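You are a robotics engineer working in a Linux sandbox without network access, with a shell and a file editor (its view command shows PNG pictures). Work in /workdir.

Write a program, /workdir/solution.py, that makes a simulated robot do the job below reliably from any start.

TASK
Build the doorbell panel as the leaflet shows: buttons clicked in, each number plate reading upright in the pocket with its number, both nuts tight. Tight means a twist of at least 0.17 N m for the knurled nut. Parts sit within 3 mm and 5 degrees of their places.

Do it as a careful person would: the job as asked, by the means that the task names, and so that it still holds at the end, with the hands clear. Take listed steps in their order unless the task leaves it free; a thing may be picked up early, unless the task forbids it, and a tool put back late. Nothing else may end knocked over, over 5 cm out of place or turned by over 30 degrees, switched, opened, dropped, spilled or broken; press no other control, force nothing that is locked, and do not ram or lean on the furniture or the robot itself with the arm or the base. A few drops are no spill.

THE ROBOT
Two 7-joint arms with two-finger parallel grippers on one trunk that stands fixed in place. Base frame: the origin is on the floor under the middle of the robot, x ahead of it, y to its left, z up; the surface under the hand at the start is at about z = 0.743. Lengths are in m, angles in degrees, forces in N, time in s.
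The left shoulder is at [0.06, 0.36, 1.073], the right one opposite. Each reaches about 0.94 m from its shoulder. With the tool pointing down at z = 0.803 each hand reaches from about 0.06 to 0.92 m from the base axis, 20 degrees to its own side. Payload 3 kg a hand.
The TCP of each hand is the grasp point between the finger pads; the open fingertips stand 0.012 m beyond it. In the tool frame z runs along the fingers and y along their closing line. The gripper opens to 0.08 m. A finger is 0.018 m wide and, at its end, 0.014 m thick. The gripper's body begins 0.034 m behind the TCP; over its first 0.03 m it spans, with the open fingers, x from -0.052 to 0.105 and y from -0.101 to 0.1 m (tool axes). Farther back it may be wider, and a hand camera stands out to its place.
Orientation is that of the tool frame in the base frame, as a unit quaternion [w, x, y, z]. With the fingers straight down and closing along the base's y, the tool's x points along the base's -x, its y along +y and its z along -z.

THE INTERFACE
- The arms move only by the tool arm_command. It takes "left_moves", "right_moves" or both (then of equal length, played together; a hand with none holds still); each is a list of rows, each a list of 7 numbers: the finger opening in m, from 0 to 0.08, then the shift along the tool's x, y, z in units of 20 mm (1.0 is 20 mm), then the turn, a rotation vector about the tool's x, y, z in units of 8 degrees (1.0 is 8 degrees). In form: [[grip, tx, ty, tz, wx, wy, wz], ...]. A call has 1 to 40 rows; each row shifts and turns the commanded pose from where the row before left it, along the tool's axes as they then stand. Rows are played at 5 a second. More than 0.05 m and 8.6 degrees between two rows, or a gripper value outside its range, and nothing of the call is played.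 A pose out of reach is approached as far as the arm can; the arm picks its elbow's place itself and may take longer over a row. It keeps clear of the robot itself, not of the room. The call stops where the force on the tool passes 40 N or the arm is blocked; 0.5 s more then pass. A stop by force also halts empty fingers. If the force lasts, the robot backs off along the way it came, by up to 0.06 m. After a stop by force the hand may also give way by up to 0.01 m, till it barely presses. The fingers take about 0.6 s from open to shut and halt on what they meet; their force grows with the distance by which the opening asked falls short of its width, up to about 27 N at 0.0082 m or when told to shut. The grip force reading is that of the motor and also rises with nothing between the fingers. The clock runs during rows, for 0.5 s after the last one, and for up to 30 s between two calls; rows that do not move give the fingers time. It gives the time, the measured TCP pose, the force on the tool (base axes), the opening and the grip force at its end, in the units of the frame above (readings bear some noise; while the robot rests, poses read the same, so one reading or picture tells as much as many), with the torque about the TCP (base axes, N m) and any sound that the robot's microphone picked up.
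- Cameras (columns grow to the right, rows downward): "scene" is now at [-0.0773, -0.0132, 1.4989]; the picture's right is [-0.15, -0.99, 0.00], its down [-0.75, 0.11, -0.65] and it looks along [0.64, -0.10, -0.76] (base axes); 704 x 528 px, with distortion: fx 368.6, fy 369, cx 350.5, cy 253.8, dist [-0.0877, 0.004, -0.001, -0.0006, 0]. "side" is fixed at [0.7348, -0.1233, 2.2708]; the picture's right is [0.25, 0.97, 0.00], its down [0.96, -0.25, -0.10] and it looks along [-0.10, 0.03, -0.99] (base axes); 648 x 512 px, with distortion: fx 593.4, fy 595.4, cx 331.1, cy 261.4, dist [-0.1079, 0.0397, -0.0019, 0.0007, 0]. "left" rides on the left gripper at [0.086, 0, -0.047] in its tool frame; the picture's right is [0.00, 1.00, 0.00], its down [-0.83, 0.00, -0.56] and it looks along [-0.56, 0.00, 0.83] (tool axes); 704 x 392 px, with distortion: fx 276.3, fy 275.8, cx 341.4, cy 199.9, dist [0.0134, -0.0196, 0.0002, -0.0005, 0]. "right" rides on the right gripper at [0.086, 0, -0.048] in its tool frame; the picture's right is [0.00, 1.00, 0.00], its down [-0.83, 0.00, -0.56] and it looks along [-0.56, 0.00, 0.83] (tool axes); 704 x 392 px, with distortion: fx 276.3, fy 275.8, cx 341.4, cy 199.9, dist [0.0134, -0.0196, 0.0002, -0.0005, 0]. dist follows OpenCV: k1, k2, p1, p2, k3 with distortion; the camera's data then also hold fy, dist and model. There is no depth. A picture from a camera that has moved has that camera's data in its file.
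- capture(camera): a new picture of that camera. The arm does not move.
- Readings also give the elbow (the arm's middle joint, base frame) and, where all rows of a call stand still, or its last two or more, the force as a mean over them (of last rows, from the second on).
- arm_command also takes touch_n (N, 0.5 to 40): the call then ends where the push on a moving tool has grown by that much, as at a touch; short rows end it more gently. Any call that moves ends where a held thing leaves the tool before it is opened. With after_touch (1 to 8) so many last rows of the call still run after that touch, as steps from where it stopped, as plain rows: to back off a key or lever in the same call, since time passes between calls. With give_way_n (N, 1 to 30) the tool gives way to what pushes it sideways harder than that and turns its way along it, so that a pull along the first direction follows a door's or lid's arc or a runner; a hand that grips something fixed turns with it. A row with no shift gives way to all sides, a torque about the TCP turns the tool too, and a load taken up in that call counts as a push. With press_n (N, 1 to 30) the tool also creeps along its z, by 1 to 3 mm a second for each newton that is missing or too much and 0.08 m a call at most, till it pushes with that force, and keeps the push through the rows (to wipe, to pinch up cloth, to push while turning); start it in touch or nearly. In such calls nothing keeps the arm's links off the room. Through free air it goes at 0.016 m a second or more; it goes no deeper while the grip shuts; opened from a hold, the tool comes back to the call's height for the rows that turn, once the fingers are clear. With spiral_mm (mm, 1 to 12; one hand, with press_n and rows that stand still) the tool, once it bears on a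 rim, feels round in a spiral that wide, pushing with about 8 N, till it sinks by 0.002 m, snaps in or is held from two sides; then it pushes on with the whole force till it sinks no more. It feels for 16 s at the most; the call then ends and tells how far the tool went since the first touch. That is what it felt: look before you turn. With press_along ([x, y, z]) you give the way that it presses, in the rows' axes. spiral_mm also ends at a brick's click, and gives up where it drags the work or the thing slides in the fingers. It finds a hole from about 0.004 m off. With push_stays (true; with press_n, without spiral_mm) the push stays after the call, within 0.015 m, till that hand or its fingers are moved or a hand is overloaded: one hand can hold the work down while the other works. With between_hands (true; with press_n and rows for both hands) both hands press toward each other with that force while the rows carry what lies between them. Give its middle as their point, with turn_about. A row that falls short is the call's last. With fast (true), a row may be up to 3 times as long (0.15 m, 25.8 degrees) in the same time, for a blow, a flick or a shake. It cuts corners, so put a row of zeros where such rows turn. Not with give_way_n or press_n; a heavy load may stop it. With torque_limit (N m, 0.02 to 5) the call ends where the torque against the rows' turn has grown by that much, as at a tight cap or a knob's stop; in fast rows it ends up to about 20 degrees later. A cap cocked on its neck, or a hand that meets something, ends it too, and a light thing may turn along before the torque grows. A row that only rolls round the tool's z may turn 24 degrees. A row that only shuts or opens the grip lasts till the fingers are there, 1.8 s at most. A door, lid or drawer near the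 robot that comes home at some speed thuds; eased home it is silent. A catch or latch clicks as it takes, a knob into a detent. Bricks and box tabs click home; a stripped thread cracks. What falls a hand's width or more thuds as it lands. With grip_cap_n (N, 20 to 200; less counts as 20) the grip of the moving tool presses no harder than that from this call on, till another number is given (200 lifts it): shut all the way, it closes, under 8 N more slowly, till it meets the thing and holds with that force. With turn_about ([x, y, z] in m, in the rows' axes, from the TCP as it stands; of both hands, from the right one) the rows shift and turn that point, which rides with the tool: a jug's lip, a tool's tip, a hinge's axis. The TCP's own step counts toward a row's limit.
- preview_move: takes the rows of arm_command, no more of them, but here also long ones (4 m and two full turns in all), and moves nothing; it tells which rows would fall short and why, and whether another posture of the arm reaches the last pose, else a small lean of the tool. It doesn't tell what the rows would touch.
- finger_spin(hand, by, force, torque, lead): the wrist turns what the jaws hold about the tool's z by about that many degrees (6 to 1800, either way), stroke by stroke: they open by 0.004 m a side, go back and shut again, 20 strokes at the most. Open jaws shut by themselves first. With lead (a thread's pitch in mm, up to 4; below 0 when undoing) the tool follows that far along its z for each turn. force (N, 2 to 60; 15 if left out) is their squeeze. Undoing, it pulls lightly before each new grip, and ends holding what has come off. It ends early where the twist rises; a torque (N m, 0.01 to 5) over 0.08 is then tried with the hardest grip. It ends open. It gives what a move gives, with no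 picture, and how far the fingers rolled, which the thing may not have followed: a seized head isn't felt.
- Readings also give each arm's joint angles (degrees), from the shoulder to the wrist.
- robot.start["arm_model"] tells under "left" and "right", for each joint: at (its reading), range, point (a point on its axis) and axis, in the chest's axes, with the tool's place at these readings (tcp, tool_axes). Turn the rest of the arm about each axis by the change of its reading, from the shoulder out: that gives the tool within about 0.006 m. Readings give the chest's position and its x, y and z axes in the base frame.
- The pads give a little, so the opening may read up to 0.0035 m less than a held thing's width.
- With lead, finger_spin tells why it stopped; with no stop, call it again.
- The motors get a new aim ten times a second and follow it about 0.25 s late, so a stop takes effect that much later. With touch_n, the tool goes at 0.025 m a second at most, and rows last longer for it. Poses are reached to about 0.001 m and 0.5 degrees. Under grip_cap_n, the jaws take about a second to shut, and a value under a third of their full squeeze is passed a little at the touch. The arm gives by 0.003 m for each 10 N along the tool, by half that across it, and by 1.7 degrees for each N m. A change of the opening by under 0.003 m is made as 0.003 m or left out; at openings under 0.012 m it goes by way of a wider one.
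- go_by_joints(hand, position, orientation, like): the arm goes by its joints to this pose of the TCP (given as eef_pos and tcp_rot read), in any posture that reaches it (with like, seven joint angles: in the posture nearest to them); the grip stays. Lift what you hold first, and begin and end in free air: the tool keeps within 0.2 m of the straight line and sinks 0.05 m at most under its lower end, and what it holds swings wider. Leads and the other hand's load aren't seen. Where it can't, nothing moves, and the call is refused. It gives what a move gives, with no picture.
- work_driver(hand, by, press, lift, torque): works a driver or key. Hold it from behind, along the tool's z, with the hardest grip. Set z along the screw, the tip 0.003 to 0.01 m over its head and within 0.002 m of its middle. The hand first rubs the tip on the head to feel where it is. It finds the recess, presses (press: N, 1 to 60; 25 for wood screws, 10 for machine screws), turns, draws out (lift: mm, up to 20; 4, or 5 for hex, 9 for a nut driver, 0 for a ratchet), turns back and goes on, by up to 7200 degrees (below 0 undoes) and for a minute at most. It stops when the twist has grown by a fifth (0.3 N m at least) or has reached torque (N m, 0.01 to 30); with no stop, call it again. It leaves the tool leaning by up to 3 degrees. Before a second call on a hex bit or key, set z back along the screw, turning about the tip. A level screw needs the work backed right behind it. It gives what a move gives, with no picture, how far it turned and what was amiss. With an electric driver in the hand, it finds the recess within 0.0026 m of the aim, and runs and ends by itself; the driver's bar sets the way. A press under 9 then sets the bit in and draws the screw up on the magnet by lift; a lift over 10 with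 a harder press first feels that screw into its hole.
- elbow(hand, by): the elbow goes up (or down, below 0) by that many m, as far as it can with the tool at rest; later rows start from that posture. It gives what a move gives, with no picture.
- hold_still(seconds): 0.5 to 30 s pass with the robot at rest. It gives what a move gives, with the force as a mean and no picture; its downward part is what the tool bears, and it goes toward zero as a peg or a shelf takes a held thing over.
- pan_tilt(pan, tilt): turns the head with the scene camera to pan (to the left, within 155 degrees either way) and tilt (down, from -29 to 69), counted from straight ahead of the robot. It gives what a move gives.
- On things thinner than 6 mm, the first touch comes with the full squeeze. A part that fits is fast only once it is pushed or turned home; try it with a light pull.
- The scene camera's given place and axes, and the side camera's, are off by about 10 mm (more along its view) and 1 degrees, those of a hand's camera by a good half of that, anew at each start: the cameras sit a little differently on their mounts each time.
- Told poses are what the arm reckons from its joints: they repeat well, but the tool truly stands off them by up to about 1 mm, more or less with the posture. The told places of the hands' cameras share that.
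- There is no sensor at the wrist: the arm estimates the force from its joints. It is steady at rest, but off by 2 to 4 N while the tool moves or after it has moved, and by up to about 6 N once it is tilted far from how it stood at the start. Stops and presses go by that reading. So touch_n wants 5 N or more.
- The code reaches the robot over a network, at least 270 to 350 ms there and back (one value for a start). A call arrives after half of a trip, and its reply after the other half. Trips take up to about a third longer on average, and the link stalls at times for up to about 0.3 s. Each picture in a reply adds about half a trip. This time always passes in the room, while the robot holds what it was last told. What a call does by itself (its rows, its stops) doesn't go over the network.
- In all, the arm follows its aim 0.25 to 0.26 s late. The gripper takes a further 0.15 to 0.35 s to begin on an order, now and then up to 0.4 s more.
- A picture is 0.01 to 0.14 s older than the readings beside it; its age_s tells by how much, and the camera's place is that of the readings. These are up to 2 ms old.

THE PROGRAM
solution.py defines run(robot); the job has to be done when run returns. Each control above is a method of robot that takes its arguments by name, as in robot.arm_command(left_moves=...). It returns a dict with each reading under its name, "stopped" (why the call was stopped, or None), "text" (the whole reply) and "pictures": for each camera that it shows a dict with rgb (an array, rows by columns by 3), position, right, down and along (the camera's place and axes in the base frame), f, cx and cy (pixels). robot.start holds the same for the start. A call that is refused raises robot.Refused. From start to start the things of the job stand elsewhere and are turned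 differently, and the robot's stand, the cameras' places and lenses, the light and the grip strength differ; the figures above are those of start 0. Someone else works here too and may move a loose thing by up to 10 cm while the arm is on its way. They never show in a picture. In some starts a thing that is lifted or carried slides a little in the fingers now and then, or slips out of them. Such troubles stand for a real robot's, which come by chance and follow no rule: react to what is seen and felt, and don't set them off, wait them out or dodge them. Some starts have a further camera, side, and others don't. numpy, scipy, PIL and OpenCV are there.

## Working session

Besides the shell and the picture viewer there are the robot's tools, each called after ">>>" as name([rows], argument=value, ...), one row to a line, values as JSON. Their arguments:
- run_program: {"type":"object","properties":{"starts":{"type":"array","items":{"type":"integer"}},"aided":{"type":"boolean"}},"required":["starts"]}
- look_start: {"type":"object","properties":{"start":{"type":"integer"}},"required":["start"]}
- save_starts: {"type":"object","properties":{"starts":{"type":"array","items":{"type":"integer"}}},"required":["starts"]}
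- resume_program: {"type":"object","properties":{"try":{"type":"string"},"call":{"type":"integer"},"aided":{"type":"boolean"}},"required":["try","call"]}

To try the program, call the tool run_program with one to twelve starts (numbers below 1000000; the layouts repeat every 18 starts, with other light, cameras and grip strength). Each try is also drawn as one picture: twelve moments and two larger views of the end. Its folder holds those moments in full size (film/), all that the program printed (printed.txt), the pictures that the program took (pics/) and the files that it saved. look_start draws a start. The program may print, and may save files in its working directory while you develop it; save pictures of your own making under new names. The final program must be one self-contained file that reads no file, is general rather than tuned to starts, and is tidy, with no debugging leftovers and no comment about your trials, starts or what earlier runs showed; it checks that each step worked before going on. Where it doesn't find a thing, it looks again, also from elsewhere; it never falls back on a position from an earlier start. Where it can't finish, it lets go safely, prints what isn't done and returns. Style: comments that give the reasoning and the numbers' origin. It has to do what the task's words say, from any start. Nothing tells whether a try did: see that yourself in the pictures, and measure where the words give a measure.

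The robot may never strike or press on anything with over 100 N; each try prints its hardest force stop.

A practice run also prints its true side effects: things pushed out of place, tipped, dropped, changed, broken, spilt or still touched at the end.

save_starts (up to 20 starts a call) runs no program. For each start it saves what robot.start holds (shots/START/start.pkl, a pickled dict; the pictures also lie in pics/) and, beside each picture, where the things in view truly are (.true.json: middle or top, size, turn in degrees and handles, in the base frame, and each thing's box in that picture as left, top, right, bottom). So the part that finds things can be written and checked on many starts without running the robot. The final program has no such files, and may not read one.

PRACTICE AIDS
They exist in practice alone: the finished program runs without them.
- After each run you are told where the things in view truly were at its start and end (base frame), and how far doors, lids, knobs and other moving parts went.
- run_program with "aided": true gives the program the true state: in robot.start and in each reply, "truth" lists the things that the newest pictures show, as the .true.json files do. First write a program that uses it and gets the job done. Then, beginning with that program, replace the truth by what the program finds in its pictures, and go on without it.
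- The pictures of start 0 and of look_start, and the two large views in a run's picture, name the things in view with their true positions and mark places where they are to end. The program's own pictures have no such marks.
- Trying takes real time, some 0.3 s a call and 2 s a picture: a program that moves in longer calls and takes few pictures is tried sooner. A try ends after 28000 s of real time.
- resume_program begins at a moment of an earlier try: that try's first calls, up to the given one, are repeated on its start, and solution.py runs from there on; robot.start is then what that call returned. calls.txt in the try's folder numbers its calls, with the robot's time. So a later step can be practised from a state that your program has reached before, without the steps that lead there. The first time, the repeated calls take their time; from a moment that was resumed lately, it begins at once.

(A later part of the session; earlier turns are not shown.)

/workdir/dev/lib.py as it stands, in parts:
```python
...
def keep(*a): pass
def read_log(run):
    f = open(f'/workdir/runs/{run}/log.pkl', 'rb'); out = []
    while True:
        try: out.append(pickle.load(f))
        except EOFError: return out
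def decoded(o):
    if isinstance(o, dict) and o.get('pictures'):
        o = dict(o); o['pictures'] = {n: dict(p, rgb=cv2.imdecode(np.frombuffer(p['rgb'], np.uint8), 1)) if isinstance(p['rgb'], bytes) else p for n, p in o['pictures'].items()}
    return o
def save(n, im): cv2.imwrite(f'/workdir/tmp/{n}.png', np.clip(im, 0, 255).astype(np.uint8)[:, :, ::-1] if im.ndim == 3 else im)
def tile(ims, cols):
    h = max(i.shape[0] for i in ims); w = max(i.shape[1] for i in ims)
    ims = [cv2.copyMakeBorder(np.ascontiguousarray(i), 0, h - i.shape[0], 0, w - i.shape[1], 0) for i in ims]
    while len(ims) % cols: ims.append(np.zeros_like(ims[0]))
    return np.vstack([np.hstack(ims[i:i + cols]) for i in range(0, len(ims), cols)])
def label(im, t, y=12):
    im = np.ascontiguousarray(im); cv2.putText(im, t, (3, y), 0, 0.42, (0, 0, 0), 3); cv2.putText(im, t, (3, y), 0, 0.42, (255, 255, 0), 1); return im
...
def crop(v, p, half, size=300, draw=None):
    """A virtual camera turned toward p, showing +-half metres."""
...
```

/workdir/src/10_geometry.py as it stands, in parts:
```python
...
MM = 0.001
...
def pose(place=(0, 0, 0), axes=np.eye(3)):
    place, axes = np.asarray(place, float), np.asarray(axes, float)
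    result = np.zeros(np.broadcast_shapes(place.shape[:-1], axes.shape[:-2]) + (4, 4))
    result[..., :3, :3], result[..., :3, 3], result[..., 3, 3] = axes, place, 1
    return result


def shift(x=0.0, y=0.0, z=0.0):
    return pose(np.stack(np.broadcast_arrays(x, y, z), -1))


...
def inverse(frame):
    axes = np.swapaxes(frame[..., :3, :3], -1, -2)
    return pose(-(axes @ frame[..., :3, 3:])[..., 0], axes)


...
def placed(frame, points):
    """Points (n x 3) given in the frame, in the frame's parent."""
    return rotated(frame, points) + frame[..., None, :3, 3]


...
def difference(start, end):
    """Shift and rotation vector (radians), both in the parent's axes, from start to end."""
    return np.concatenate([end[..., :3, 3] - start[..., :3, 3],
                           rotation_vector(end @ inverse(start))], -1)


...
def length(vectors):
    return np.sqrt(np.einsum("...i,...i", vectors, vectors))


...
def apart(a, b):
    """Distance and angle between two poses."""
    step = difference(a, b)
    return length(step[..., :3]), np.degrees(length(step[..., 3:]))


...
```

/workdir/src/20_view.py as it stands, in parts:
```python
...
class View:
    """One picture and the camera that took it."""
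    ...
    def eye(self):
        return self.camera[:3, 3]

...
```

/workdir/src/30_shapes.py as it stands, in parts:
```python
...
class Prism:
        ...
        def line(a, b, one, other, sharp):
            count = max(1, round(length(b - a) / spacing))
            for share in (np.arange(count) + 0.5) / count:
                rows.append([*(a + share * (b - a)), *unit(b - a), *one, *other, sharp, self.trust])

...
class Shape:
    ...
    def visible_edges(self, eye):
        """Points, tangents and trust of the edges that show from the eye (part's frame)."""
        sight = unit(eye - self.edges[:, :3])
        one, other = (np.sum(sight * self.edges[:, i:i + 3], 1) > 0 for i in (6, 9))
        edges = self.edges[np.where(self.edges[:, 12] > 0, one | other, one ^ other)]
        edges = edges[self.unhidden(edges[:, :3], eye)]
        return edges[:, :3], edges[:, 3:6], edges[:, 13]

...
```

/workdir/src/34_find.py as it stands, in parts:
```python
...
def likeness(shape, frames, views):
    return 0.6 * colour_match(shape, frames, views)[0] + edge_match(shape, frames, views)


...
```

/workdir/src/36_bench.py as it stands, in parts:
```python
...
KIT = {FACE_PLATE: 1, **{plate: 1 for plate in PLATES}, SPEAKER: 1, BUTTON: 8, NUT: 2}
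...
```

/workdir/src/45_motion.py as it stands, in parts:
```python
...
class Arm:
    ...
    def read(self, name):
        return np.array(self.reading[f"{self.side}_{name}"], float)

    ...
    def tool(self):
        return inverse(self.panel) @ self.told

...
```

```bash
cd /workdir; for s in 4 1 7 12; do echo "== $s"; grep -E "TROUBLE|NOWAY|gone|spiral short|leant|REFUSED|look_at|calibrated" runs/020_start$s/trace.txt | cut -c1-130 | head -40; done
```

```text
== 4
[21 38s] calibrated left 10 [ -8.2209   9.0392   4.3625   0.2106   0.4022 -53.6637   1.3871  -3.1688   2.9313  -4.5331  -2.1628   
[46 81s] calibrated right 10 [ 0.3089  0.0484  0.5107  0.2004 -0.2897  1.3173 -0.0617  0.0198 -0.3095  0.516   2.0882  2.4384]
[87 154s] spiral short -0.5 [ 0.2243 -0.7774]
[176 310s] spiral short -0.6 [ 0.9636 -0.2794]
[199 355s] spiral short -0.2 [-0.3102 -1.2478]
[365 668s] spiral short -0.7 [ 1.5265 -0.5552]
[387 714s] spiral short 0.1 [ 0.8181 -0.1325]
[498 916s] spiral short 0.4 [-0.4802  1.488 ]
[521 957s] spiral short -0.7 [ 0.3136 -0.2632]
[529 1029s] TROUBLE the nut doesn't run down
[546 1075s] spiral short 9.7 [ 1.5976 -1.1573]
[547 1092s] spiral short 9.0 [ 4.9457 -0.3314]
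[548 1092s] TROUBLE the nut doesn't go into its place
[564 1122s] TROUBLE the fingers met something on their way to the nut
[573 1140s] TROUBLE the nut isn't where it was
[580 1153s] TROUBLE the fingers met something on their way to the nut
[588 1166s] TROUBLE the fingers met something on their way to the nut
[596 1180s] TROUBLE the fingers met something on their way to the nut
== 1
[21 37s] calibrated left 10 [ 7.1337 -9.8038 -7.1866  0.1682  0.492  -3.8609 -1.48   -1.9437  4.9768  2.7273 -1.3273 -7.3643]
[47 81s] calibrated right 10 [ 0.0851 -0.1977 -0.3506 -0.2182  0.5548 -2.0792 -0.8134  2.3406 -6.3224  2.3328  1.19   -1.6576]
[87 146s] TROUBLE the speaker isn't in the fingers
[111 189s] spiral short 5.9 [ 0.6239 -0.4313]
[112 195s] spiral short 6.3 [ 0.8632 -1.0584]
[113 195s] TROUBLE the speaker doesn't go into its place
[160 287s] spiral short -1.2 [-0.2027 -0.7542]
[185 331s] spiral short -0.6 [ 0.4686 -0.9884]
[296 516s] TROUBLE the button isn't in the fingers
[336 610s] spiral short -0.1 [ 0.9645 -0.3355]
[370 668s] REFUSED go_by_joints it found no way there; nothing moved
[597 1075s] spiral short -0.8 [ 0.1256 -0.0904]
[605 1147s] TROUBLE the nut doesn't run down
[638 1208s] TROUBLE the nut isn't in the fingers
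[728 1457s] spiral short -0.6 [2.66   0.1356]
[736 1531s] TROUBLE the nut doesn't run down
[750 1564s] TROUBLE the fingers met something on their way to the nut
[768 1601s] spiral short -1.8 [5.6238 1.2773]
== 7
[21 37s] calibrated right 10 [  7.809   15.7314 -10.95     0.5034  -0.2615  45.3615   5.6862   1.6151   2.251    6.4055  -8.4226  
[46 78s] calibrated left 10 [-0.26   -0.1022  1.1145  0.2165  0.5305  2.8488 -2.7152  0.7816 -2.3844 -5.7687 -5.9407  5.5317]
[86 147s] spiral short -0.4 [ 0.8148 -0.9389]
[131 227s] spiral short -3.1 [-0.7619  0.3602]
[279 478s] TROUBLE the fingers met something on their way to the plate 1
[287 495s] TROUBLE the fingers met something on their way to the plate 1
[303 526s] spiral short 0.0 [-0.4507 -0.1228]
[325 581s] spiral short 1.0 [ 0.9731 -2.1089]
[347 624s] spiral short -0.2 [ 0.3615 -2.071 ]
[369 665s] spiral short 0.2 [ 0.489  -1.5859]
[391 708s] spiral short -0.1 [ 0.3683 -2.263 ]
[413 746s] spiral short 1.4 [-0.0329 -1.0849]
[435 789s] spiral short 0.2 [-0.3289 -2.0616]
[476 870s] spiral short -0.2 [-0.0387 -1.4185]
[499 911s] spiral short 5.8 [-0.5397  1.0272]
[500 914s] spiral short 0.2 [-1.3553 -0.4196]
[515 941s] TROUBLE the fingers met something on their way to the nut
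[531 971s] spiral short -1.4 [ 0.1293 -2.1528]
[539 1044s] TROUBLE the nut doesn't run down
[549 1064s] TROUBLE the nut isn't where it was
[565 1111s] spiral short 10.1 [-3.5734  0.0049]
[566 1128s] spiral short 9.3 [-0.0089  0.7174]
[567 1128s] TROUBLE the nut doesn't go into its place
[588 1181s] spiral short 10.7 [-1.2066 -3.7204]
[589 1198s] spiral short 9.8 [-1.7328 -6.657 ]
[590 1198s] TROUBLE the nut doesn't go into its place
[611 1251s] spiral short 10.7 [0.4736 3.2405]
[612 1268s] spiral short 9.7 [-0.2523  0.292 ]
[613 1268s] TROUBLE the nut doesn't go into its place
[634 1320s] spiral short 9.3 [-2.7235 -1.2176]
[635 1337s] spiral short 8.5 [ 0.4416 -0.5288]
[636 1337s] TROUBLE the nut doesn't go into its place
== 12
[21 37s] calibrated left 10 [-9.4345  1.9208  6.1344 -0.6981 -0.0953 78.1379 -8.7477 -3.5145 -0.1593 10.0603  0.5183  2.1115]
[46 80s] calibrated right 10 [ 0.4477  0.8833 -0.0346  0.7436  0.143  -3.3208 -3.6827 -5.3988  0.0761 -3.0339 13.2499 -5.0722]
[101 170s] TROUBLE the button has been moved
[106 178s] gone button [-0.2175  0.1114 -0.0208] [-0.9534] [1.0479]
[207 358s] spiral short -1.3 [1.1521 1.997 ]
[266 462s] TROUBLE the fingers met something on their way to the button
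[297 522s] TROUBLE the fingers met something on their way to the plate 1
[315 560s] spiral short 0.3 [1.0412 0.3059]
[502 890s] spiral short 0.4 [0.9832 0.6919]
[541 962s] spiral short -0.9 [0.1735 1.2506]
[549 1036s] TROUBLE the nut doesn't run down
[568 1093s] spiral short 11.2 [3.2899 1.9655]
[569 1110s] spiral short 9.7 [6.8524 3.2726]
[570 1110s] TROUBLE the nut doesn't go into its place
[592 1164s] spiral short 10.9 [1.0387 0.8367]
[593 1181s] spiral short 9.9 [2.0765 3.1649]
[594 1181s] TROUBLE the nut doesn't go into its place
[608 1207s] TROUBLE the nut isn't where it was
[624 1251s] spiral short 10.8 [ 3.4956 -0.6788]
[625 1268s] spiral short 8.8 [-0.0967 -0.9863]
[626 1268s] TROUBLE the nut doesn't go into its place
[650 1325s] spiral short 8.9 [ 0.0192 -2.7846]
[651 1342s] spiral short 8.4 [ 1.0052 -2.2583]
[652 1342s] TROUBLE the nut doesn't go into its place
[674 1396s] spiral short 10.3 [3.8313 1.7367]
[675 1413s] spiral short 8.1 [2.2932 2.9913]
[676 1413s] TROUBLE the nut doesn't go into its place
```

```bash
cd /workdir && sed -n '/STEP 18/,$p' runs/020_start12/trace.txt | head -32 | cut -c1-230
```

```text
[509 900s] === STEP 18 nut
[510 906s]     arm_command {'left_moves': 14} [0.3884, 0.4485, 1.0222] F [0.0, 0.5, 3.6] gap 0.0 31.1 q [-24, -35, 9, 159, 6, 55, -5] | 
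[511 908s]     arm_command {'right_moves': 7} [0.4468, -0.3228, 0.8403] F [0.3, 1.5, -0.2] gap 0.0799 0.2 q [10, 9, -9, 145, 25, 47, -28] | 
[513 911s]     arm_command {'right_moves': 7} [0.4415, -0.2849, 0.8452] F [2.4, 1.4, 0.7] gap 0.0799 0.0 q [19, 6, -6, 148, -6, 41, 7] | 
[514 911s] inspect nut 2 [ 337.  -186.9  -22.1] tilt 0 q 0.89 [(1.46, 0), (1.11, 43), (1.06, 43), (1.4, 6)]
[514 911s] PLAN nut right ('stage', 8, 10, np.float64(0.0386), -20)
[515 914s]     arm_command {'right_moves': 6} [0.4029, -0.3004, 0.8022] F [0.6, 2.2, -0.2] gap 0.0388 0.0 q [17, 8, -6, 158, 3, 24, 1] | 
[516 914s] last look edge 0.88 colour 0.58
[517 917s]     arm_command {'right_moves': 4, 'touch_n': 8} [0.3983, -0.301, 0.7752] F [1.2, 0.1, -0.6] gap 0.0388 0.0 q [16, 13, -5, 158, 5, 19, 0] | 
[517 917s] at grasp [1.6597 0.2361 0.0955] None
[518 918s]     arm_command {'right_moves': 1} [0.3983, -0.301, 0.7753] F [1.1, 0.1, -0.4] gap 0.0231 39.9 q [16, 13, -5, 158, 5, 19, 0] | 
[520 920s]     arm_command {'right_moves': 3} [0.3979, -0.3009, 0.7946] F [-0.2, -0.9, -2.1] gap 0.0231 39.9 q [17, 9, -6, 159, 3, 22, 1] | 
[520 920s] set down [ 0.02   -0.17   -0.0128] heading -19.999999999999996 tilt 0.013445418734459366
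[521 925s]     arm_command {'right_moves': 19} [0.4251, 0.015, 0.787] F [0.5, 2.2, -0.6] gap 0.0231 40.3 q [38, 28, 6, 128, 12, 29, 55] | 
[522 927s]     arm_command {'right_moves': 3, 'touch_n': 6} [0.4252, 0.015, 0.7751] F [-0.4, 1.8, 1.3] gap 0.0231 39.9 q [38, 29, 6, 128, 12, 28, 54] | {'stopped in row 3 (right hand)': "the force on the tool changed by as much as
[524 929s]     arm_command {'right_moves': 1} [0.4252, 0.015, 0.7751] F [-0.1, 2.2, 0.2] gap 0.0371 0.2 q [38, 29, 6, 128, 12, 28, 54] | 
[525 931s]     arm_command {'right_moves': 4} [0.4249, 0.0148, 0.8045] F [1.4, 3.6, -0.5] gap 0.0371 0.0 q [38, 25, 6, 129, 12, 31, 55] | 
[526 934s]     arm_command {'right_moves': 12} [0.3979, -0.3307, 1.0225] F [1.5, 1.1, 0.0] gap 0.0371 0.0 q [18, -35, -14, 159, -9, 56, 8] | 
[527 938s]     arm_command {'left_moves': 14} [0.4341, -0.0378, 0.8393] F [0.2, 0.9, 4.7] gap 0.0799 0.0 q [16, 36, 39, 112, -44, 67, 34] | 
[529 940s]     arm_command {'left_moves': 7} [0.4619, -0.0104, 0.8452] F [0.0, 0.7, 3.9] gap 0.0799 0.1 q [-3, 38, 47, 115, -26, 58, 16] | 
[530 940s] inspect nut 2 [  21.2 -169.4  -22.1] tilt 0 q 0.87 [(1.43, 0), (1.11, 43), (1.02, 43), (1.37, 8)]
[530 940s] PLAN nut left ('direct', -49, 0, np.float64(0.0386), -15)
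[531 944s]     arm_command {'left_moves': 7} [0.4233, 0.0152, 0.8053] F [-0.5, 1.5, 3.3] gap 0.0384 0.0 q [-3, 30, 42, 134, -42, 30, 23] | 
[532 944s] last look edge 0.83 colour 0.49
[533 946s]     arm_command {'left_moves': 4, 'touch_n': 8} [0.4233, 0.0159, 0.777] F [0.0, 0.1, 3.3] gap 0.0384 0.1 q [1, 34, 37, 132, -47, 27, 26] | 
[533 946s] at grasp [-1.5804 -1.2649 -1.0437] None
[534 948s]     arm_command {'left_moves': 1} [0.4233, 0.0159, 0.7771] F [0.2, 0.3, 3.5] gap 0.0235 40.0 q [1, 34, 37, 132, -47, 27, 26] | 
[536 950s]     arm_command {'left_moves': 3} [0.4234, 0.0159, 0.7972] F [0.2, 1.1, 1.3] gap 0.0235 39.8 q [-2, 31, 40, 134, -43, 29, 23] | 
[537 953s]     arm_command {'left_moves': 11} [0.5546, 0.152, 0.8511] F [-1.3, 1.1, 2.6] gap 0.0235 40.2 q [-17, 25, 39, 129, -28, 35, 25] | 
[538 954s]     arm_command {'left_moves': 3} [0.5557, 0.1518, 0.8339] F [-0.4, 0.7, 2.2] gap 0.0235 39.7 q [-17, 28, 38, 128, -31, 34, 28] | 
[540 957s]     arm_command {'left_moves': 10, 'touch_n': 6} [0.5553, 0.1517, 0.827] F [-1.1, 0.6, 3.0] gap 0.0235 40.2 q [-16, 28, 37, 128, -32, 33, 28] | {'stopped in row 6 (left hand)': "the force on the tool changed by as much 
[540 957s] inserted nut short 10.5 [-1.0756 -0.3818]
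```

```bash
cd /workdir && cat > /tmp/a.py <<'E'
exec(open('/workdir/dev/lib.py').read())
def T(o,s): return pose(o[s+'_eef_pos'],Rotation.from_quat(np.roll(o[s+'_tcp_rot'],-1)).as_matrix())
R=[]
for run in ('020_start12','020_start7'):
  L=read_log(run); last=L[0][2]; stopped={'left':0,'right':0}
  for n,k,o in L[1:]:
    if n=='arm_command':
        s='left' if 'left_moves' in k else 'right'; P=A=T(last,s)
        for r in np.array(k[s+'_moves']): P=P@pose(r[1:4]*.02,Rotation.from_rotvec(np.radians(r[4:]*8)).as_matrix())
        if not o['stopped'] and 'press_n' not in k and not stopped[s]: R.append((apart(A,P)[0],*apart(P,T(o,s)),length(difference(P,T(o,s))[:2]),'touch_n' in k))
        stopped[s]=bool(o['stopped']) or 'press_n' in k
    if isinstance(o,dict) and 'left_eef_pos' in o: last=o
R=np.array(R); print(last['left_tcp_rot'])
for lo,hi in ((0,.001),(.001,.025),(.025,.05),(.05,.15),(.15,1)):
  for t in (0,1):
    m=(R[:,0]>=lo)&(R[:,0]<hi)&(R[:,4]==t)
    if m.any(): print(lo,hi,t,m.sum(),'mm',np.percentile(R[m,1],[50,90,100])*1000,'xy',np.percentile(R[m,3],[50,90,100])*1000,'deg',np.percentile(R[m,2],[50,90,100]))
E
python3 /tmp/a.py; grep -h "at grasp" runs/020_start7/trace.txt | cut -c1-60 | head -24 | paste - - -; sed -n '/STEP 18/,$p' runs/020_start12/trace.txt | sed -n 33,46p | cut -c1-330
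```

```text
[-0.003, 0.003, 1.0, 0.001]
0 0.001 0 107 mm [0.141 0.585 2.41 ] xy [0.1   0.224 0.862] deg [0.    0.162 0.584]
0.001 0.025 0 195 mm [ 0.579  1.238 14.173] xy [0.386 0.946 2.413] deg [0.    0.354 0.909]
0.001 0.025 1 17 mm [0.653 2.57  2.964] xy [0.444 0.748 0.929] deg [0.115 0.426 0.549]
0.025 0.05 0 60 mm [0.685 0.992 1.203] xy [0.524 0.861 1.072] deg [0.253 0.402 0.597]
0.025 0.05 1 55 mm [0.588 0.851 1.348] xy [0.453 0.807 1.252] deg [0.    0.115 0.162]
0.05 0.15 0 134 mm [0.81  1.214 1.855] xy [0.618 1.062 1.348] deg [0.302 0.507 0.777]
0.15 1 0 153 mm [0.95  1.783 2.841] xy [0.629 1.454 2.68 ] deg [0.272 0.441 0.72 ]
[78 127s] at grasp [-0.0523  0.2806  0.1065] None	[101 172s] at grasp [-1.9754  0.4149  0.5773] None	[123 208s] at grasp [-0.8501  1.0851  0.9063] None
[146 251s] at grasp [-0.9895 -0.1211  0.239 ] None	[168 288s] at grasp [0.4844 0.4196 0.4296] None	[190 324s] at grasp [-0.0427  0.5233  1.2984] None
[212 361s] at grasp [-0.1269 -0.6083 -1.3605] None	[234 398s] at grasp [-0.6433 -1.4843 -0.2927] None	[256 436s] at grasp [0.1824 0.3292 0.1043] None
[279 478s] at grasp [-1.1309 -1.7589  1.7056] None	[287 495s] at grasp [-1.2756 -1.8095  1.9483] None	[295 511s] at grasp [-0.8413 -1.2383  1.8166] None
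[317 550s] at grasp [-0.8769 -0.5013 -1.92  ] None	[339 605s] at grasp [0.0055 0.1976 0.2749] None	[361 648s] at grasp [-0.6535 -0.3213 -1.2338] None
[383 689s] at grasp [ 0.6832 -0.3749 -0.5438] None	[405 731s] at grasp [-0.4637 -0.1875 -2.4065] None	[427 771s] at grasp [-0.5005  0.0488  1.7115] None
[453 828s] at grasp [ 0.2695 -0.412  -0.6801] None	[468 857s] at grasp [ 0.2227 -0.2013  0.3692] None	[491 894s] at grasp [0.1481 0.4823 0.6242] None
[515 941s] at grasp [-2.5892 -1.2744  0.0531] None	[523 954s] at grasp [-1.9014 -0.2599 -0.005 ] None	[557 1082s] at grasp [-0.6711  0.8143  1.3607] None
[541 962s]     arm_command {'left_moves': 3, 'press_n': 10, 'spiral_mm': 3} [0.5569, 0.1504, 0.8156] F [0.8, -0.1, 3.2] gap 0.0231 40.0 q [-14, 30, 35, 128, -33, 32, 29] | {'the left tool went since the first touch': '[0.0016, -0.0015, -0.0113]', 'stopped in row 3 (left hand)': 'it sank and bears again, or is held from two sides
[541 962s] spiral short -0.9 [0.1735 1.2506]
[543 1028s]     finger_spin {'hand': 'left', 'by': 1440, 'lead': 1.0, 'torque': 0.3} [0.5584, 0.1497, 0.8132] F [1.1, 1.4, 3.1] gap 0.0364 0.1 q [-32, 41, 53, 125, -53, 40, -200] | {'fingers rolled': '1140.0', 'strokes': '7'}
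[543 1028s] spun 1140.0 [ 0.3124  0.8136 14.6523]
[545 1030s]     arm_command {'left_moves': 3} [0.5582, 0.1495, 0.8272] F [0.7, 0.7, 3.3] gap 0.0364 0.1 q [-34, 40, 55, 125, -51, 41, -201] | 
[546 1031s]     arm_command {'left_moves': 1} [0.5584, 0.1498, 0.8281] F [-0.2, 0.8, 2.4] gap 0.0133 0.1 q [-34, 40, 55, 125, -51, 41, -202] | 
[547 1032s]     arm_command {'left_moves': 2} [0.5577, 0.15, 0.827] F [0.3, 0.7, 2.7] gap 0.0133 0.1 q [-34, 40, 55, 125, -51, 42, -201] | 
[548 1034s]     arm_command {'left_moves': 7, 'touch_n': 6} [0.5581, 0.1499, 0.8226] F [0.4, 0.6, 3.5] gap 0.0133 0.0 q [-33, 40, 54, 125, -52, 42, -201] | {'stopped in row 4 (left hand)': "the force on the tool changed by as much as was asked; the commanded pose now lies on the row's line, as far along as the tool got"}
[548 1034s] top 6 [0.1269 0.5097 4.0525] None
[549 1036s]     arm_command {'left_moves': 3} [0.5577, 0.15, 0.8423] F [-0.8, 0.6, 1.6] gap 0.0133 0.1 q [-35, 38, 57, 126, -49, 43, -202] | 
[549 1036s] TROUBLE the nut doesn't run down
[550 1037s]     arm_command {'left_moves': 4} [0.557, 0.1498, 0.8717] F [-0.6, 0.5, 2.2] gap 0.0133 0.1 q [-39, 35, 62, 127, -45, 45, -204] | 
[551 1045s]     arm_command {'left_moves': 33} [0.3885, 0.4492, 1.0229] F [0.6, 1.7, 3.2] gap 0.0133 0.0 q [-74, -58, 54, 156, 47, 74, -38] | 
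[552 1048s]     go_by_joints {'hand': 'left'} [0.3879, 0.4479, 1.023] F [-0.2, 1.7, 3.0] gap 0.0133 0.0 q [-15, -35, 0, 159, 0, 55, 0] | 
```

```bash
cd /workdir && cat > /tmp/a.py <<'E'
exec(open('/workdir/dev/lib.py').read())
for run in sorted(os.listdir('runs')):
  if run[:3] not in ('016','017','018','019','020'): continue
  L=read_log(run); last=L[0][2]
  for n,k,o in L[1:]:
    if n=='finger_spin':
        s=k['hand']; print(run,{a:b for a,b in k.items() if a!='hand'},'dt %.0f'%(o['time_s']-last['time_s']),'dz %.1f'%(1000*(o[s+'_eef_pos'][2]-last[s+'_eef_pos'][2])),o['stopped'],[l for l in o['text'].split('\n') if not l.startswith(('left_','right_','chest','head','time','truth'))], last[s+'_joint angles'][6],o[s+'_joint angles'][6])
    if isinstance(o,dict) and 'left_eef_pos' in o: last=o
E
python3 /tmp/a.py | cut -c1-330;  grep -A8 spun runs/020_start1/trace.txt | grep -E "spun|top"
```

```text
016_start4 {'by': 360, 'lead': 1.0, 'torque': 0.25} dt 20 dz 0.6 None ['stops so far: 4, the hardest at 57 N', 'fingers rolled: 360.0', 'strokes: 3'] -55.9 107.6
017_start4 {'by': 720, 'lead': 1.0, 'torque': 0.25} dt 52 dz -1.6 None ['stops so far: 4, the hardest at 57 N', 'fingers rolled: 720.0', 'strokes: 5'] 107.6 111.0
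017_start4 {'by': 720, 'lead': 1.0, 'torque': 0.25} dt 51 dz -1.8 None ['stops so far: 4, the hardest at 57 N', 'fingers rolled: 720.0', 'strokes: 5'] 111.0 111.5
017_start4 {'by': 1800, 'lead': 1.0, 'torque': 0.25} dt 69 dz -1.2 None ['stops so far: 4, the hardest at 57 N', 'fingers rolled: 634.0', 'strokes: 7'] 111.5 -17.0
020_start1 {'by': 1440, 'lead': 1.0, 'torque': 0.3} dt 65 dz -2.7 None ['fingers rolled: 1010.0', 'strokes: 7'] 0.2 108.8
020_start1 {'by': 1440, 'lead': 1.0, 'torque': 0.3} dt 69 dz -1.2 None ['fingers rolled: 1130.0', 'strokes: 7'] 5.1 -195.6
020_start1 {'by': 1440, 'lead': 1.0, 'torque': 0.3} dt 65 dz -2.8 None ['fingers rolled: 1060.0', 'strokes: 7'] -31.3 -190.0
020_start1 {'by': 1440, 'lead': 1.0, 'torque': 0.3} dt 66 dz -2.6 None ['fingers rolled: 1100.0', 'strokes: 7'] -62.7 114.0
020_start12 {'by': 1440, 'lead': 1.0, 'torque': 0.3} dt 66 dz -2.4 None ['fingers rolled: 1140.0', 'strokes: 7'] 29.1 -200.4
020_start4 {'by': 1440, 'lead': 1.0, 'torque': 0.3} dt 63 dz -3.1 None ['fingers rolled: 1010.0', 'strokes: 7'] 1.1 109.6
020_start7 {'by': 1440, 'lead': 1.0, 'torque': 0.3} dt 64 dz -3.3 None ['stops so far: 2, the hardest at 40 N', 'fingers rolled: 1020.0', 'strokes: 7'] 4.5 111.0
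[599 1140s] spun 1010.0 [ 0.79   -0.6437 14.9881]
[604 1146s]     arm_command {'right_moves': 7, 'touch_n': 6} [0.5859, 0.1128, 0.8091] F [0.0, -0.6, 1.2] gap 0.0133 0.1 q [55, 49, -15, 87, 16, 47, 109] | {'stopped in row 4 (right hand)': "the force on the tool changed by as much as was asked; the commanded pose now lies on the row's line, as far along as the tool got"}
[604 1146s] top 6 [-0.445   0.0721  4.0888] None
[661 1318s] spun 1130.0 [ 2.5794  0.3145 14.6427]
[666 1324s]     arm_command {'left_moves': 7, 'touch_n': 6} [0.5861, 0.1115, 0.8059] F [0.3, 2.2, 0.1] gap 0.013 0.0 q [-23, 45, 48, 116, -50, 43, -197] | {'stopped in row 5 (left hand)': "the force on the tool changed by as much as was asked; the commanded pose now lies on the row's line, as far along as the tool got"}
[666 1324s] top 6 [0.9862 0.4728 0.5424] None
[730 1522s] spun 1060.0 [ 2.4801 -0.3436 15.0144]
[735 1529s]     arm_command {'left_moves': 7, 'touch_n': 6} [0.6506, -0.1261, 0.8089] F [0.4, 0.8, 1.0] gap 0.0135 0.1 q [17, 66, 37, 64, -39, 62, -190] | {'stopped in row 5 (left hand)': "the force on the tool changed by as much as was asked; the commanded pose now lies on the row's line, as far along as the tool got"}
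[735 1529s] top 6 [-0.1275  0.7201  3.6143] None
[770 1667s] spun 1100.0 [ 6.1291  1.1696 15.9458]
[775 1674s]     arm_command {'right_moves': 7, 'touch_n': 6} [0.65, -0.1267, 0.8059] F [0.0, -1.7, 1.8] gap 0.013 0.0 q [43, 40, -22, 107, 23, 38, 113] | {'stopped in row 6 (right hand)': "the force on the tool changed by as much as was asked; the commanded pose now lies on the row's line, as far along as the tool got"}
[775 1674s] top 6 [0.2091 0.2437 0.9445] None
```

```bash
cd /workdir && cat >> dev/lib.py <<'E'

def kept(run, tags=None):
    """The records of keep(), with their views rebuilt."""
    L = [e for e in read_log(run) if not isinstance(e[2], str)]; f = open(f'/workdir/runs/{run}/keep.pkl', 'rb'); out = []; SH = {s.name: s for s in KIT}
    while True:
        try: r = pickle.load(f)
        except EOFError: return out
        if tags and r['tag'] not in tags: continue
        vs = []
        for d in r['views']:
            n, k, o = L[d['n']]; v = View(decoded(o)['pictures'][k['camera']]); v.side = k['camera']; v.truth = o.get('truth')
            v.camera, v.tool, v.gap, v.cast, v.n = d['camera'], d['tool'], d['gap'], d['cast'], d['n']; v.panel = v.told @ inverse(v.camera); vs.append(v)
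        out.append(dict(r, views=vs, shape=SH[r['name']], run=run))
def outline(shape, frame, v):
    return placed(frame, shape.visible_edges(placed(inverse(frame), v.eye[None])[0])[0])
E
cat > /tmp/a.py <<'E'
exec(open('/workdir/dev/lib.py').read())
K=[r for r in kept('020_start1',('closed','hover','seated','down')) if r['n']<190]
ims=[]
for r in K[:15]:
    v=r['views'][0]; fr=v.tool@r['held']; ims.append(label(crop(v,fr[:3,3],.036,260,[(outline(r['shape'],fr,v),(255,0,0))])[::-1,::-1],'%d %s'%(r['n'],r['tag'])))
save('a',tile(ims,5))
E
python3 /tmp/a.py; grep -B3 -A1 "40 N\|passed" runs/020_start7/trace.txt | cut -c1-260 | head -20
```

```text
[366 659s]     arm_command {'right_moves': 3} [0.5854, -0.0175, 0.7969] F [-0.8, -1.0, 0.0] gap 0.0172 30.7 q [16, 39, 18, 108, -19, 36, -41] | 
[368 662s]     arm_command {'right_moves': 9, 'touch_n': 6} [0.585, -0.0177, 0.7888] F [-0.8, -1.0, 0.2] gap 0.0172 31.1 q [16, 40, 17, 108, -20, 35, -41] | {'stopped in row 7 (right hand)': "the force on the tool changed by as much as was asked; the commanded
[368 662s] inserted plate 4 short 5.5 [-0.1661 -0.7219]
[369 665s]     arm_command {'right_moves': 3, 'press_n': 10, 'spiral_mm': 3} [0.5841, -0.0183, 0.7835] F [-1.9, -0.8, 1.1] gap 0.0172 31.2 q [16, 40, 17, 108, -19, 34, -40] | {'the right tool went since the first touch': '[-0.001, -0.001, -0.0049]', 'stopped i
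[369 665s] spiral short 0.2 [ 0.489  -1.5859]
--
[410 741s]     arm_command {'right_moves': 3} [0.6518, -0.1145, 0.7958] F [-1.1, -0.2, -0.6] gap 0.0209 31.5 q [6, 41, 17, 105, -19, 37, -52] | 
[412 744s]     arm_command {'right_moves': 9, 'touch_n': 6} [0.6512, -0.115, 0.7872] F [-1.3, 0.0, -1.2] gap 0.0209 30.8 q [6, 42, 17, 105, -19, 36, -52] | {'stopped in row 7 (right hand)': "the force on the tool changed by as much as was asked; the commanded 
[412 744s] inserted plate 6 short 5.1 [ 0.2528 -0.8666]
[413 746s]     arm_command {'right_moves': 3, 'press_n': 10, 'spiral_mm': 3} [0.651, -0.1147, 0.7835] F [-0.4, 0.6, -2.3] gap 0.0207 30.9 q [6, 42, 17, 105, -19, 36, -52] | {'the right tool went since the first touch': '[-0.0007, 0.0002, -0.0035]', 'stopped in
[413 746s] spiral short 1.4 [-0.0329 -1.0849]
```

View /workdir/tmp/a.png

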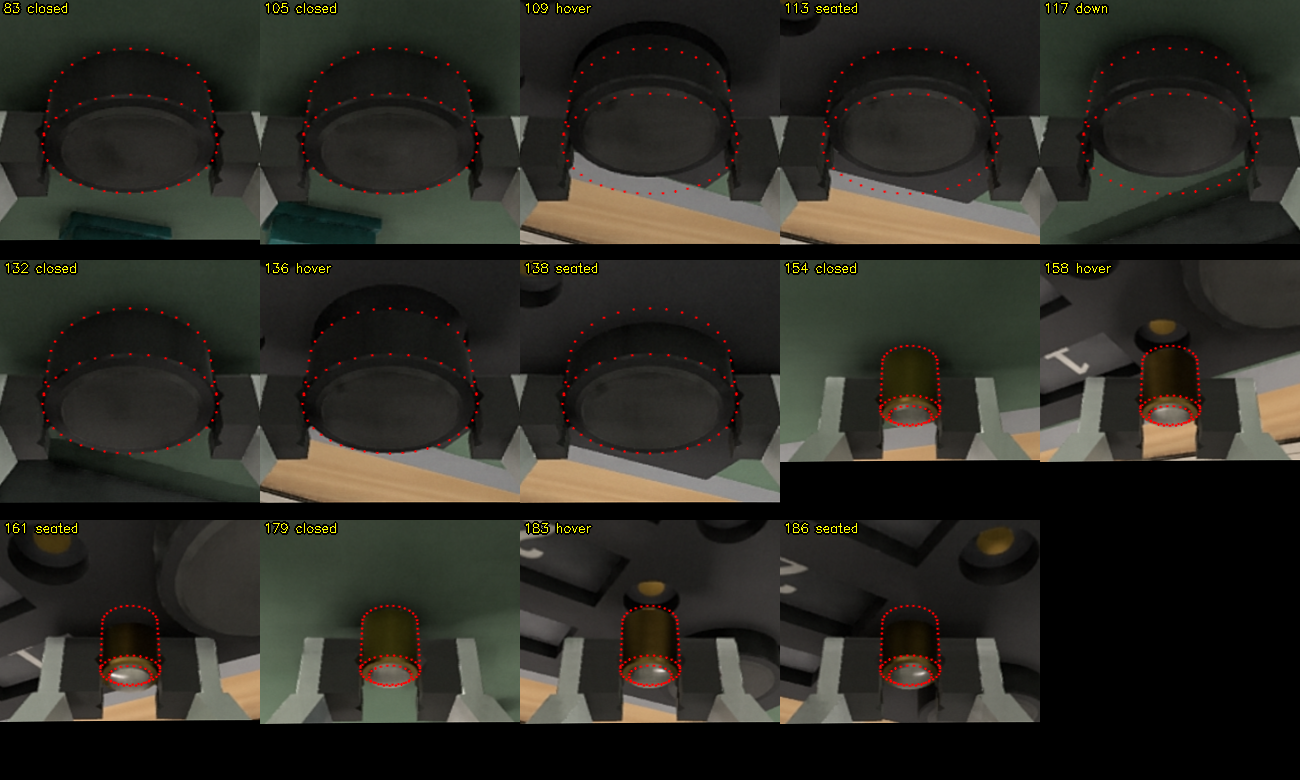

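```bash
cd /workdir && cat > /tmp/a.py <<'E'
exec(open('/workdir/dev/lib.py').read())
ims=[]
for run in ('020_start1','020_start4','020_start7','020_start12'):
  K=kept(run,('closed','hover','down')); line=[]
  for a,b in zip(K,K[1:]):
    if a['tag']=='closed' and b['tag']!='closed':
        est=[]
        for r in (a,b):
            v=r['views'][0]; ds=np.arange(-4,12.1,.25); fr=v.tool@shift(z=ds*MM)@r['held']; sc=likeness(r['shape'],fr,[v]); est.append(ds[np.argmax(sc)])
            T=[t for t in (v.truth or []) if 'centre' in t]; c=placed(inverse(v.tool)@inverse(v.panel),[t['centre'] for t in T])-r['held'][:3,3] if T else np.ones((1,3)); c=c[np.argmin(length(c))]; est.append(c*1000 if length(c)<.015 else None)
        d=None if est[1] is None or est[3] is None else (est[3]-est[1]).round(1)
        line.append('%s:%.1f/%.1f'%(a['name'][0],est[0],est[2])+(str(d) if d is not None and length(d)>1.8 else '' if d is not None else '?'))
  print(run,' '.join(line))
E
python3 /tmp/a.py;  python3 - <<'E'
exec(open('/workdir/dev/lib.py').read())
L=[e for e in read_log('020_start7') if not isinstance(e[2],str)]; p=None
for i,(n,k,o) in enumerate(L):
    if o.get('stops so far',p)!=p: p=o['stops so far']; print(i,p,o['stopped'])
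E
```

```text
020_start1 s:-0.2/5.8[ 0.7 -0.   6.1] s:0.0/-0.2 b:-0.8/-0.5? b:-1.0/-0.8? b:-1.0/-0.8 b:-0.8/-1.0 b:-0.8/-0.5 b:-0.2/-0.5 b:-0.2/0.0 b:0.0/-0.2 b:-1.0/-1.0 p:-0.8/-0.5 p:0.2/0.2 p:0.0/0.0 p:0.2/0.0 p:0.2/0.5 p:-1.0/-1.0 p:0.2/0.5 p:0.0/0.2 p:-0.2/-0.2 f:0.0/0.0 n:0.2/0.0? n:0.5/0.8? n:-2.0/-1.5? n:0.5/0.8? n:0.0/0.2? n:0.0/0.0? n:0.8/2.2?
020_start4 s:-0.8/-0.5 b:0.2/-0.5 b:-0.8/-0.8? b:-0.5/-0.5 b:0.0/-0.5 b:-0.5/-0.5 b:-0.2/-0.2 b:-0.5/-0.5 b:-1.0/-1.0? b:-0.8/-1.2? p:-1.0/-0.8 p:-1.0/-1.0 p:0.2/0.2 p:-1.0/-1.0 p:-0.8/-0.5 p:0.2/0.2 p:0.5/0.2 p:0.2/0.0 p:-0.2/0.0 f:0.0/0.2 n:-0.2/-0.2? n:0.0/0.2?
020_start7 s:0.0/-0.2 b:-1.2/-1.2? b:-0.8/-0.8 b:-0.5/-0.5 b:0.2/0.2 b:0.2/0.2? b:-1.0/-1.2 b:0.0/0.0 b:-0.8/-1.0 p:0.5/0.0 p:0.0/0.0 p:0.0/0.0 p:0.2/0.0 p:-0.5/-0.5 p:0.0/0.0 p:0.2/0.8 p:-0.5/-0.5 p:0.5/0.5 f:0.2/0.5 n:-0.2/-0.2? n:0.2/0.2? n:0.2/0.2? n:0.5/0.2? n:-0.2/-0.2?
020_start12 s:-0.2/0.0 b:-0.5/-0.2 b:-0.2/0.5 b:-1.5/-1.8 b:-0.8/-0.8 b:-0.5/-0.5? b:-0.5/-0.5 b:-0.5/-1.0 b:-1.0/-1.2? p:0.5/0.2 p:-0.5/-0.5 p:0.5/0.5 p:-0.2/-0.2 p:0.0/-0.2 p:0.2/0.2 p:0.0/0.0 p:0.2/0.2 p:-0.2/-0.2 f:0.2/0.2 n:-0.2/-0.2? n:0.2/0.2? n:0.0/0.0? n:0.0/0.0? n:0.0/0.2? n:0.0/-0.5? n:-0.2/0.0?
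369 1, the hardest at 40 N stopped in row 3 (right hand): the force on the tool passed its limit at 40 N (the readings are from after the stop); the commanded pose is now the measured one
413 2, the hardest at 40 N stopped in row 3 (right hand): the force on the tool passed its limit at 40 N (the readings are from after the stop); the commanded pose is now the measured one
```

```bash
cd /workdir && grep -B2 -A3 REFUSED runs/020_start1/trace.txt | cut -c1-170; grep -B4 -A14 "button isn't in the fingers" runs/020_start1/trace.txt | cut -c1-130;  grep -B3 -A8 "speaker isn't in the fingers" runs/020_start1/trace.txt | cut -c1-130
```

```text
[369 667s] === STEP 9 plate 1
[370 668s]     arm_command {'left_moves': 1} [0.5878, -0.0525, 0.8334] F [0.1, 2.4, 0.1] gap 0.0 33.1 q [55, 41, -19, 98, 17, 44, -11] | 
[370 668s] REFUSED go_by_joints it found no way there; nothing moved
[371 671s]     go_by_joints {'hand': 'left'} [0.5884, -0.0521, 0.8314] F [-1.7, 3.2, -0.3] gap 0.0 33.3 q [5, 47, 38, 97, -37, 49, 20] | 
[372 675s]     arm_command {'left_moves': 14} [0.3933, 0.4188, 1.0214] F [1.6, 1.8, 0.5] gap 0.0 32.9 q [-36, -38, 26, 159, 19, 58, -15] | 
[373 678s]     arm_command {'right_moves': 12} [0.8134, -0.4039, 0.8376] F [1.1, -0.7, 0.4] gap 0.08 0.0 q [-1, 58, -6, 62, 11, 66, -6] | 
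[293 509s]     arm_command {'left_moves': 3} [0.6683, 0.4399, 0.7834] F [1.2, 1.4, -2.2] gap 0.0147 43.1 q [22, 42, -29, 110, 34, 
[294 511s]     arm_command {'left_moves': 23} [0.6583, 0.3289, 0.8372] F [0.8, 1.4, 0.0] gap 0.0 30.7 q [33, 33, -31, 116, 27, 38,
[295 515s]     arm_command {'left_moves': 17} [0.6253, -0.0508, 0.8184] F [1.6, 1.3, -0.2] gap 0.0 30.5 q [51, 47, -18, 90, 18, 46
[296 516s]     arm_command {'left_moves': 3} [0.6255, -0.05, 0.8007] F [0.4, 1.5, -0.1] gap 0.0 30.1 q [51, 48, -17, 89, 18, 45, -
[296 516s] TROUBLE the button isn't in the fingers
[297 518s]     arm_command {'left_moves': 4} [0.6261, -0.0496, 0.8299] F [-0.4, 1.7, -0.7] gap 0.0 30.2 q [51, 45, -18, 90, 17, 47
[298 523s]     arm_command {'left_moves': 15} [0.7672, 0.4479, 0.8246] F [0.5, 1.1, 0.1] gap 0.08 0.2 q [25, 59, -39, 77, 16, 60, 
[300 526s]     arm_command {'left_moves': 7} [0.7758, 0.4882, 0.8235] F [-0.5, 2.7, -1.4] gap 0.08 0.0 q [3, 65, -26, 55, 28, 81, 
[301 526s] inspect button 2 [-461.3  142.7  -31.1] tilt 90 q 0.73 [(1.18, 90), (0.92, 180), (0.88, 90), (1.14, 92)]
[302 530s]     arm_command {'left_moves': 13} [0.7399, 0.4595, 0.8348] F [1.6, 2.5, -0.4] gap 0.08 0.2 q [6, 42, -17, 95, 23, 44, 
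[303 530s] inspect button 3 [-461.4  142.7  -31.2] tilt 90 q 0.72 [(1.15, 90), (1.08, 90), (0.87, 180), (0.84, 90), (1.08, 90), (1
[304 535s]     arm_command {'left_moves': 18} [0.7355, 0.4876, 0.8339] F [0.8, 3.3, -1.4] gap 0.08 0.1 q [28, 53, -46, 93, 41, 50,
[305 535s] inspect button 4 [-461.4  142.7  -31.3] tilt 90 q 0.73 [(1.17, 90), (1.09, 90), (1.09, 90), (1.17, 90), (0.86, 180), (1
[305 535s]   find button [-367.   60.  -21.] tilt 0 q 0.92 need 1 free True
[305 535s]   find button [-449.   40.  -31.] tilt 90 q -0.19 need 0 free False
[305 535s]   find button [-455.   75.  -22.] tilt 90 q -0.27 need 0 free True
[305 535s] PLAN button left ('stage', -149, 22, np.float64(0.03), 0)
[306 544s]     arm_command {'left_moves': 32} [0.6762, 0.4053, 0.849] F [-1.7, 2.2, -0.5] gap 0.0301 0.0 q [-3, 36, -4, 98, 12, 61
[307 546s]     go_by_joints {'hand': 'left'} [0.6758, 0.4045, 0.8497] F [0.1, 3.2, -1.6] gap 0.0301 0.1 q [25, 43, -38, 97, 36, 68
[85 140s]     arm_command {'right_moves': 21} [0.5233, -0.249, 0.8377] F [-0.2, -2.8, -0.1] gap 0.0342 0.1 q [6, 14, 7, 142, -4, 2
[86 145s]     arm_command {'right_moves': 17} [0.664, 0.0894, 0.8187] F [0.3, -0.4, -0.1] gap 0.0 31.8 q [28, 56, 13, 70, -13, 55,
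[87 146s]     arm_command {'right_moves': 3} [0.6641, 0.0894, 0.8016] F [-0.8, -1.8, -0.4] gap 0.0 31.5 q [28, 58, 12, 70, -13, 54
[87 146s] TROUBLE the speaker isn't in the fingers
[88 148s]     arm_command {'right_moves': 4} [0.6644, 0.0891, 0.8316] F [0.4, -0.9, -2.2] gap 0.0 31.4 q [28, 55, 13, 71, -12, 56,
[89 151s]     arm_command {'right_moves': 10} [0.5685, -0.2795, 0.9208] F [1.5, -0.6, -1.1] gap 0.08 0.1 q [4, 17, 5, 117, 0, 66, 
[91 153s]     arm_command {'right_moves': 5} [0.582, -0.4442, 0.9212] F [-0.9, -1.4, -1.2] gap 0.08 0.0 q [-5, 17, -1, 117, -12, 6
[93 157s]     arm_command {'right_moves': 7} [0.7174, -0.2657, 0.9203] F [-1.0, -2.2, -1.9] gap 0.08 0.1 q [6, 42, 3, 75, -1, 82, 
[94 157s]   find speaker [ 268. -153.  -22.] tilt 0 q 0.83 need 1 free True
[95 160s]     arm_command {'right_moves': 7} [0.5577, -0.284, 0.8324] F [0.5, -0.8, -1.2] gap 0.08 0.1 q [2, 22, 6, 125, 3, 48, -4
[97 163s]     arm_command {'right_moves': 5} [0.5546, -0.268, 0.8324] F [0.6, -2.3, 0.9] gap 0.08 0.0 q [9, 22, 3, 125, -8, 48, 7]
[98 163s] inspect speaker 2 [ 268.6 -153.8  -22.3] tilt 0 q 0.69 [(1.3, 0), (0.48, 90), (0.49, 90), (1.29, 1)]
```

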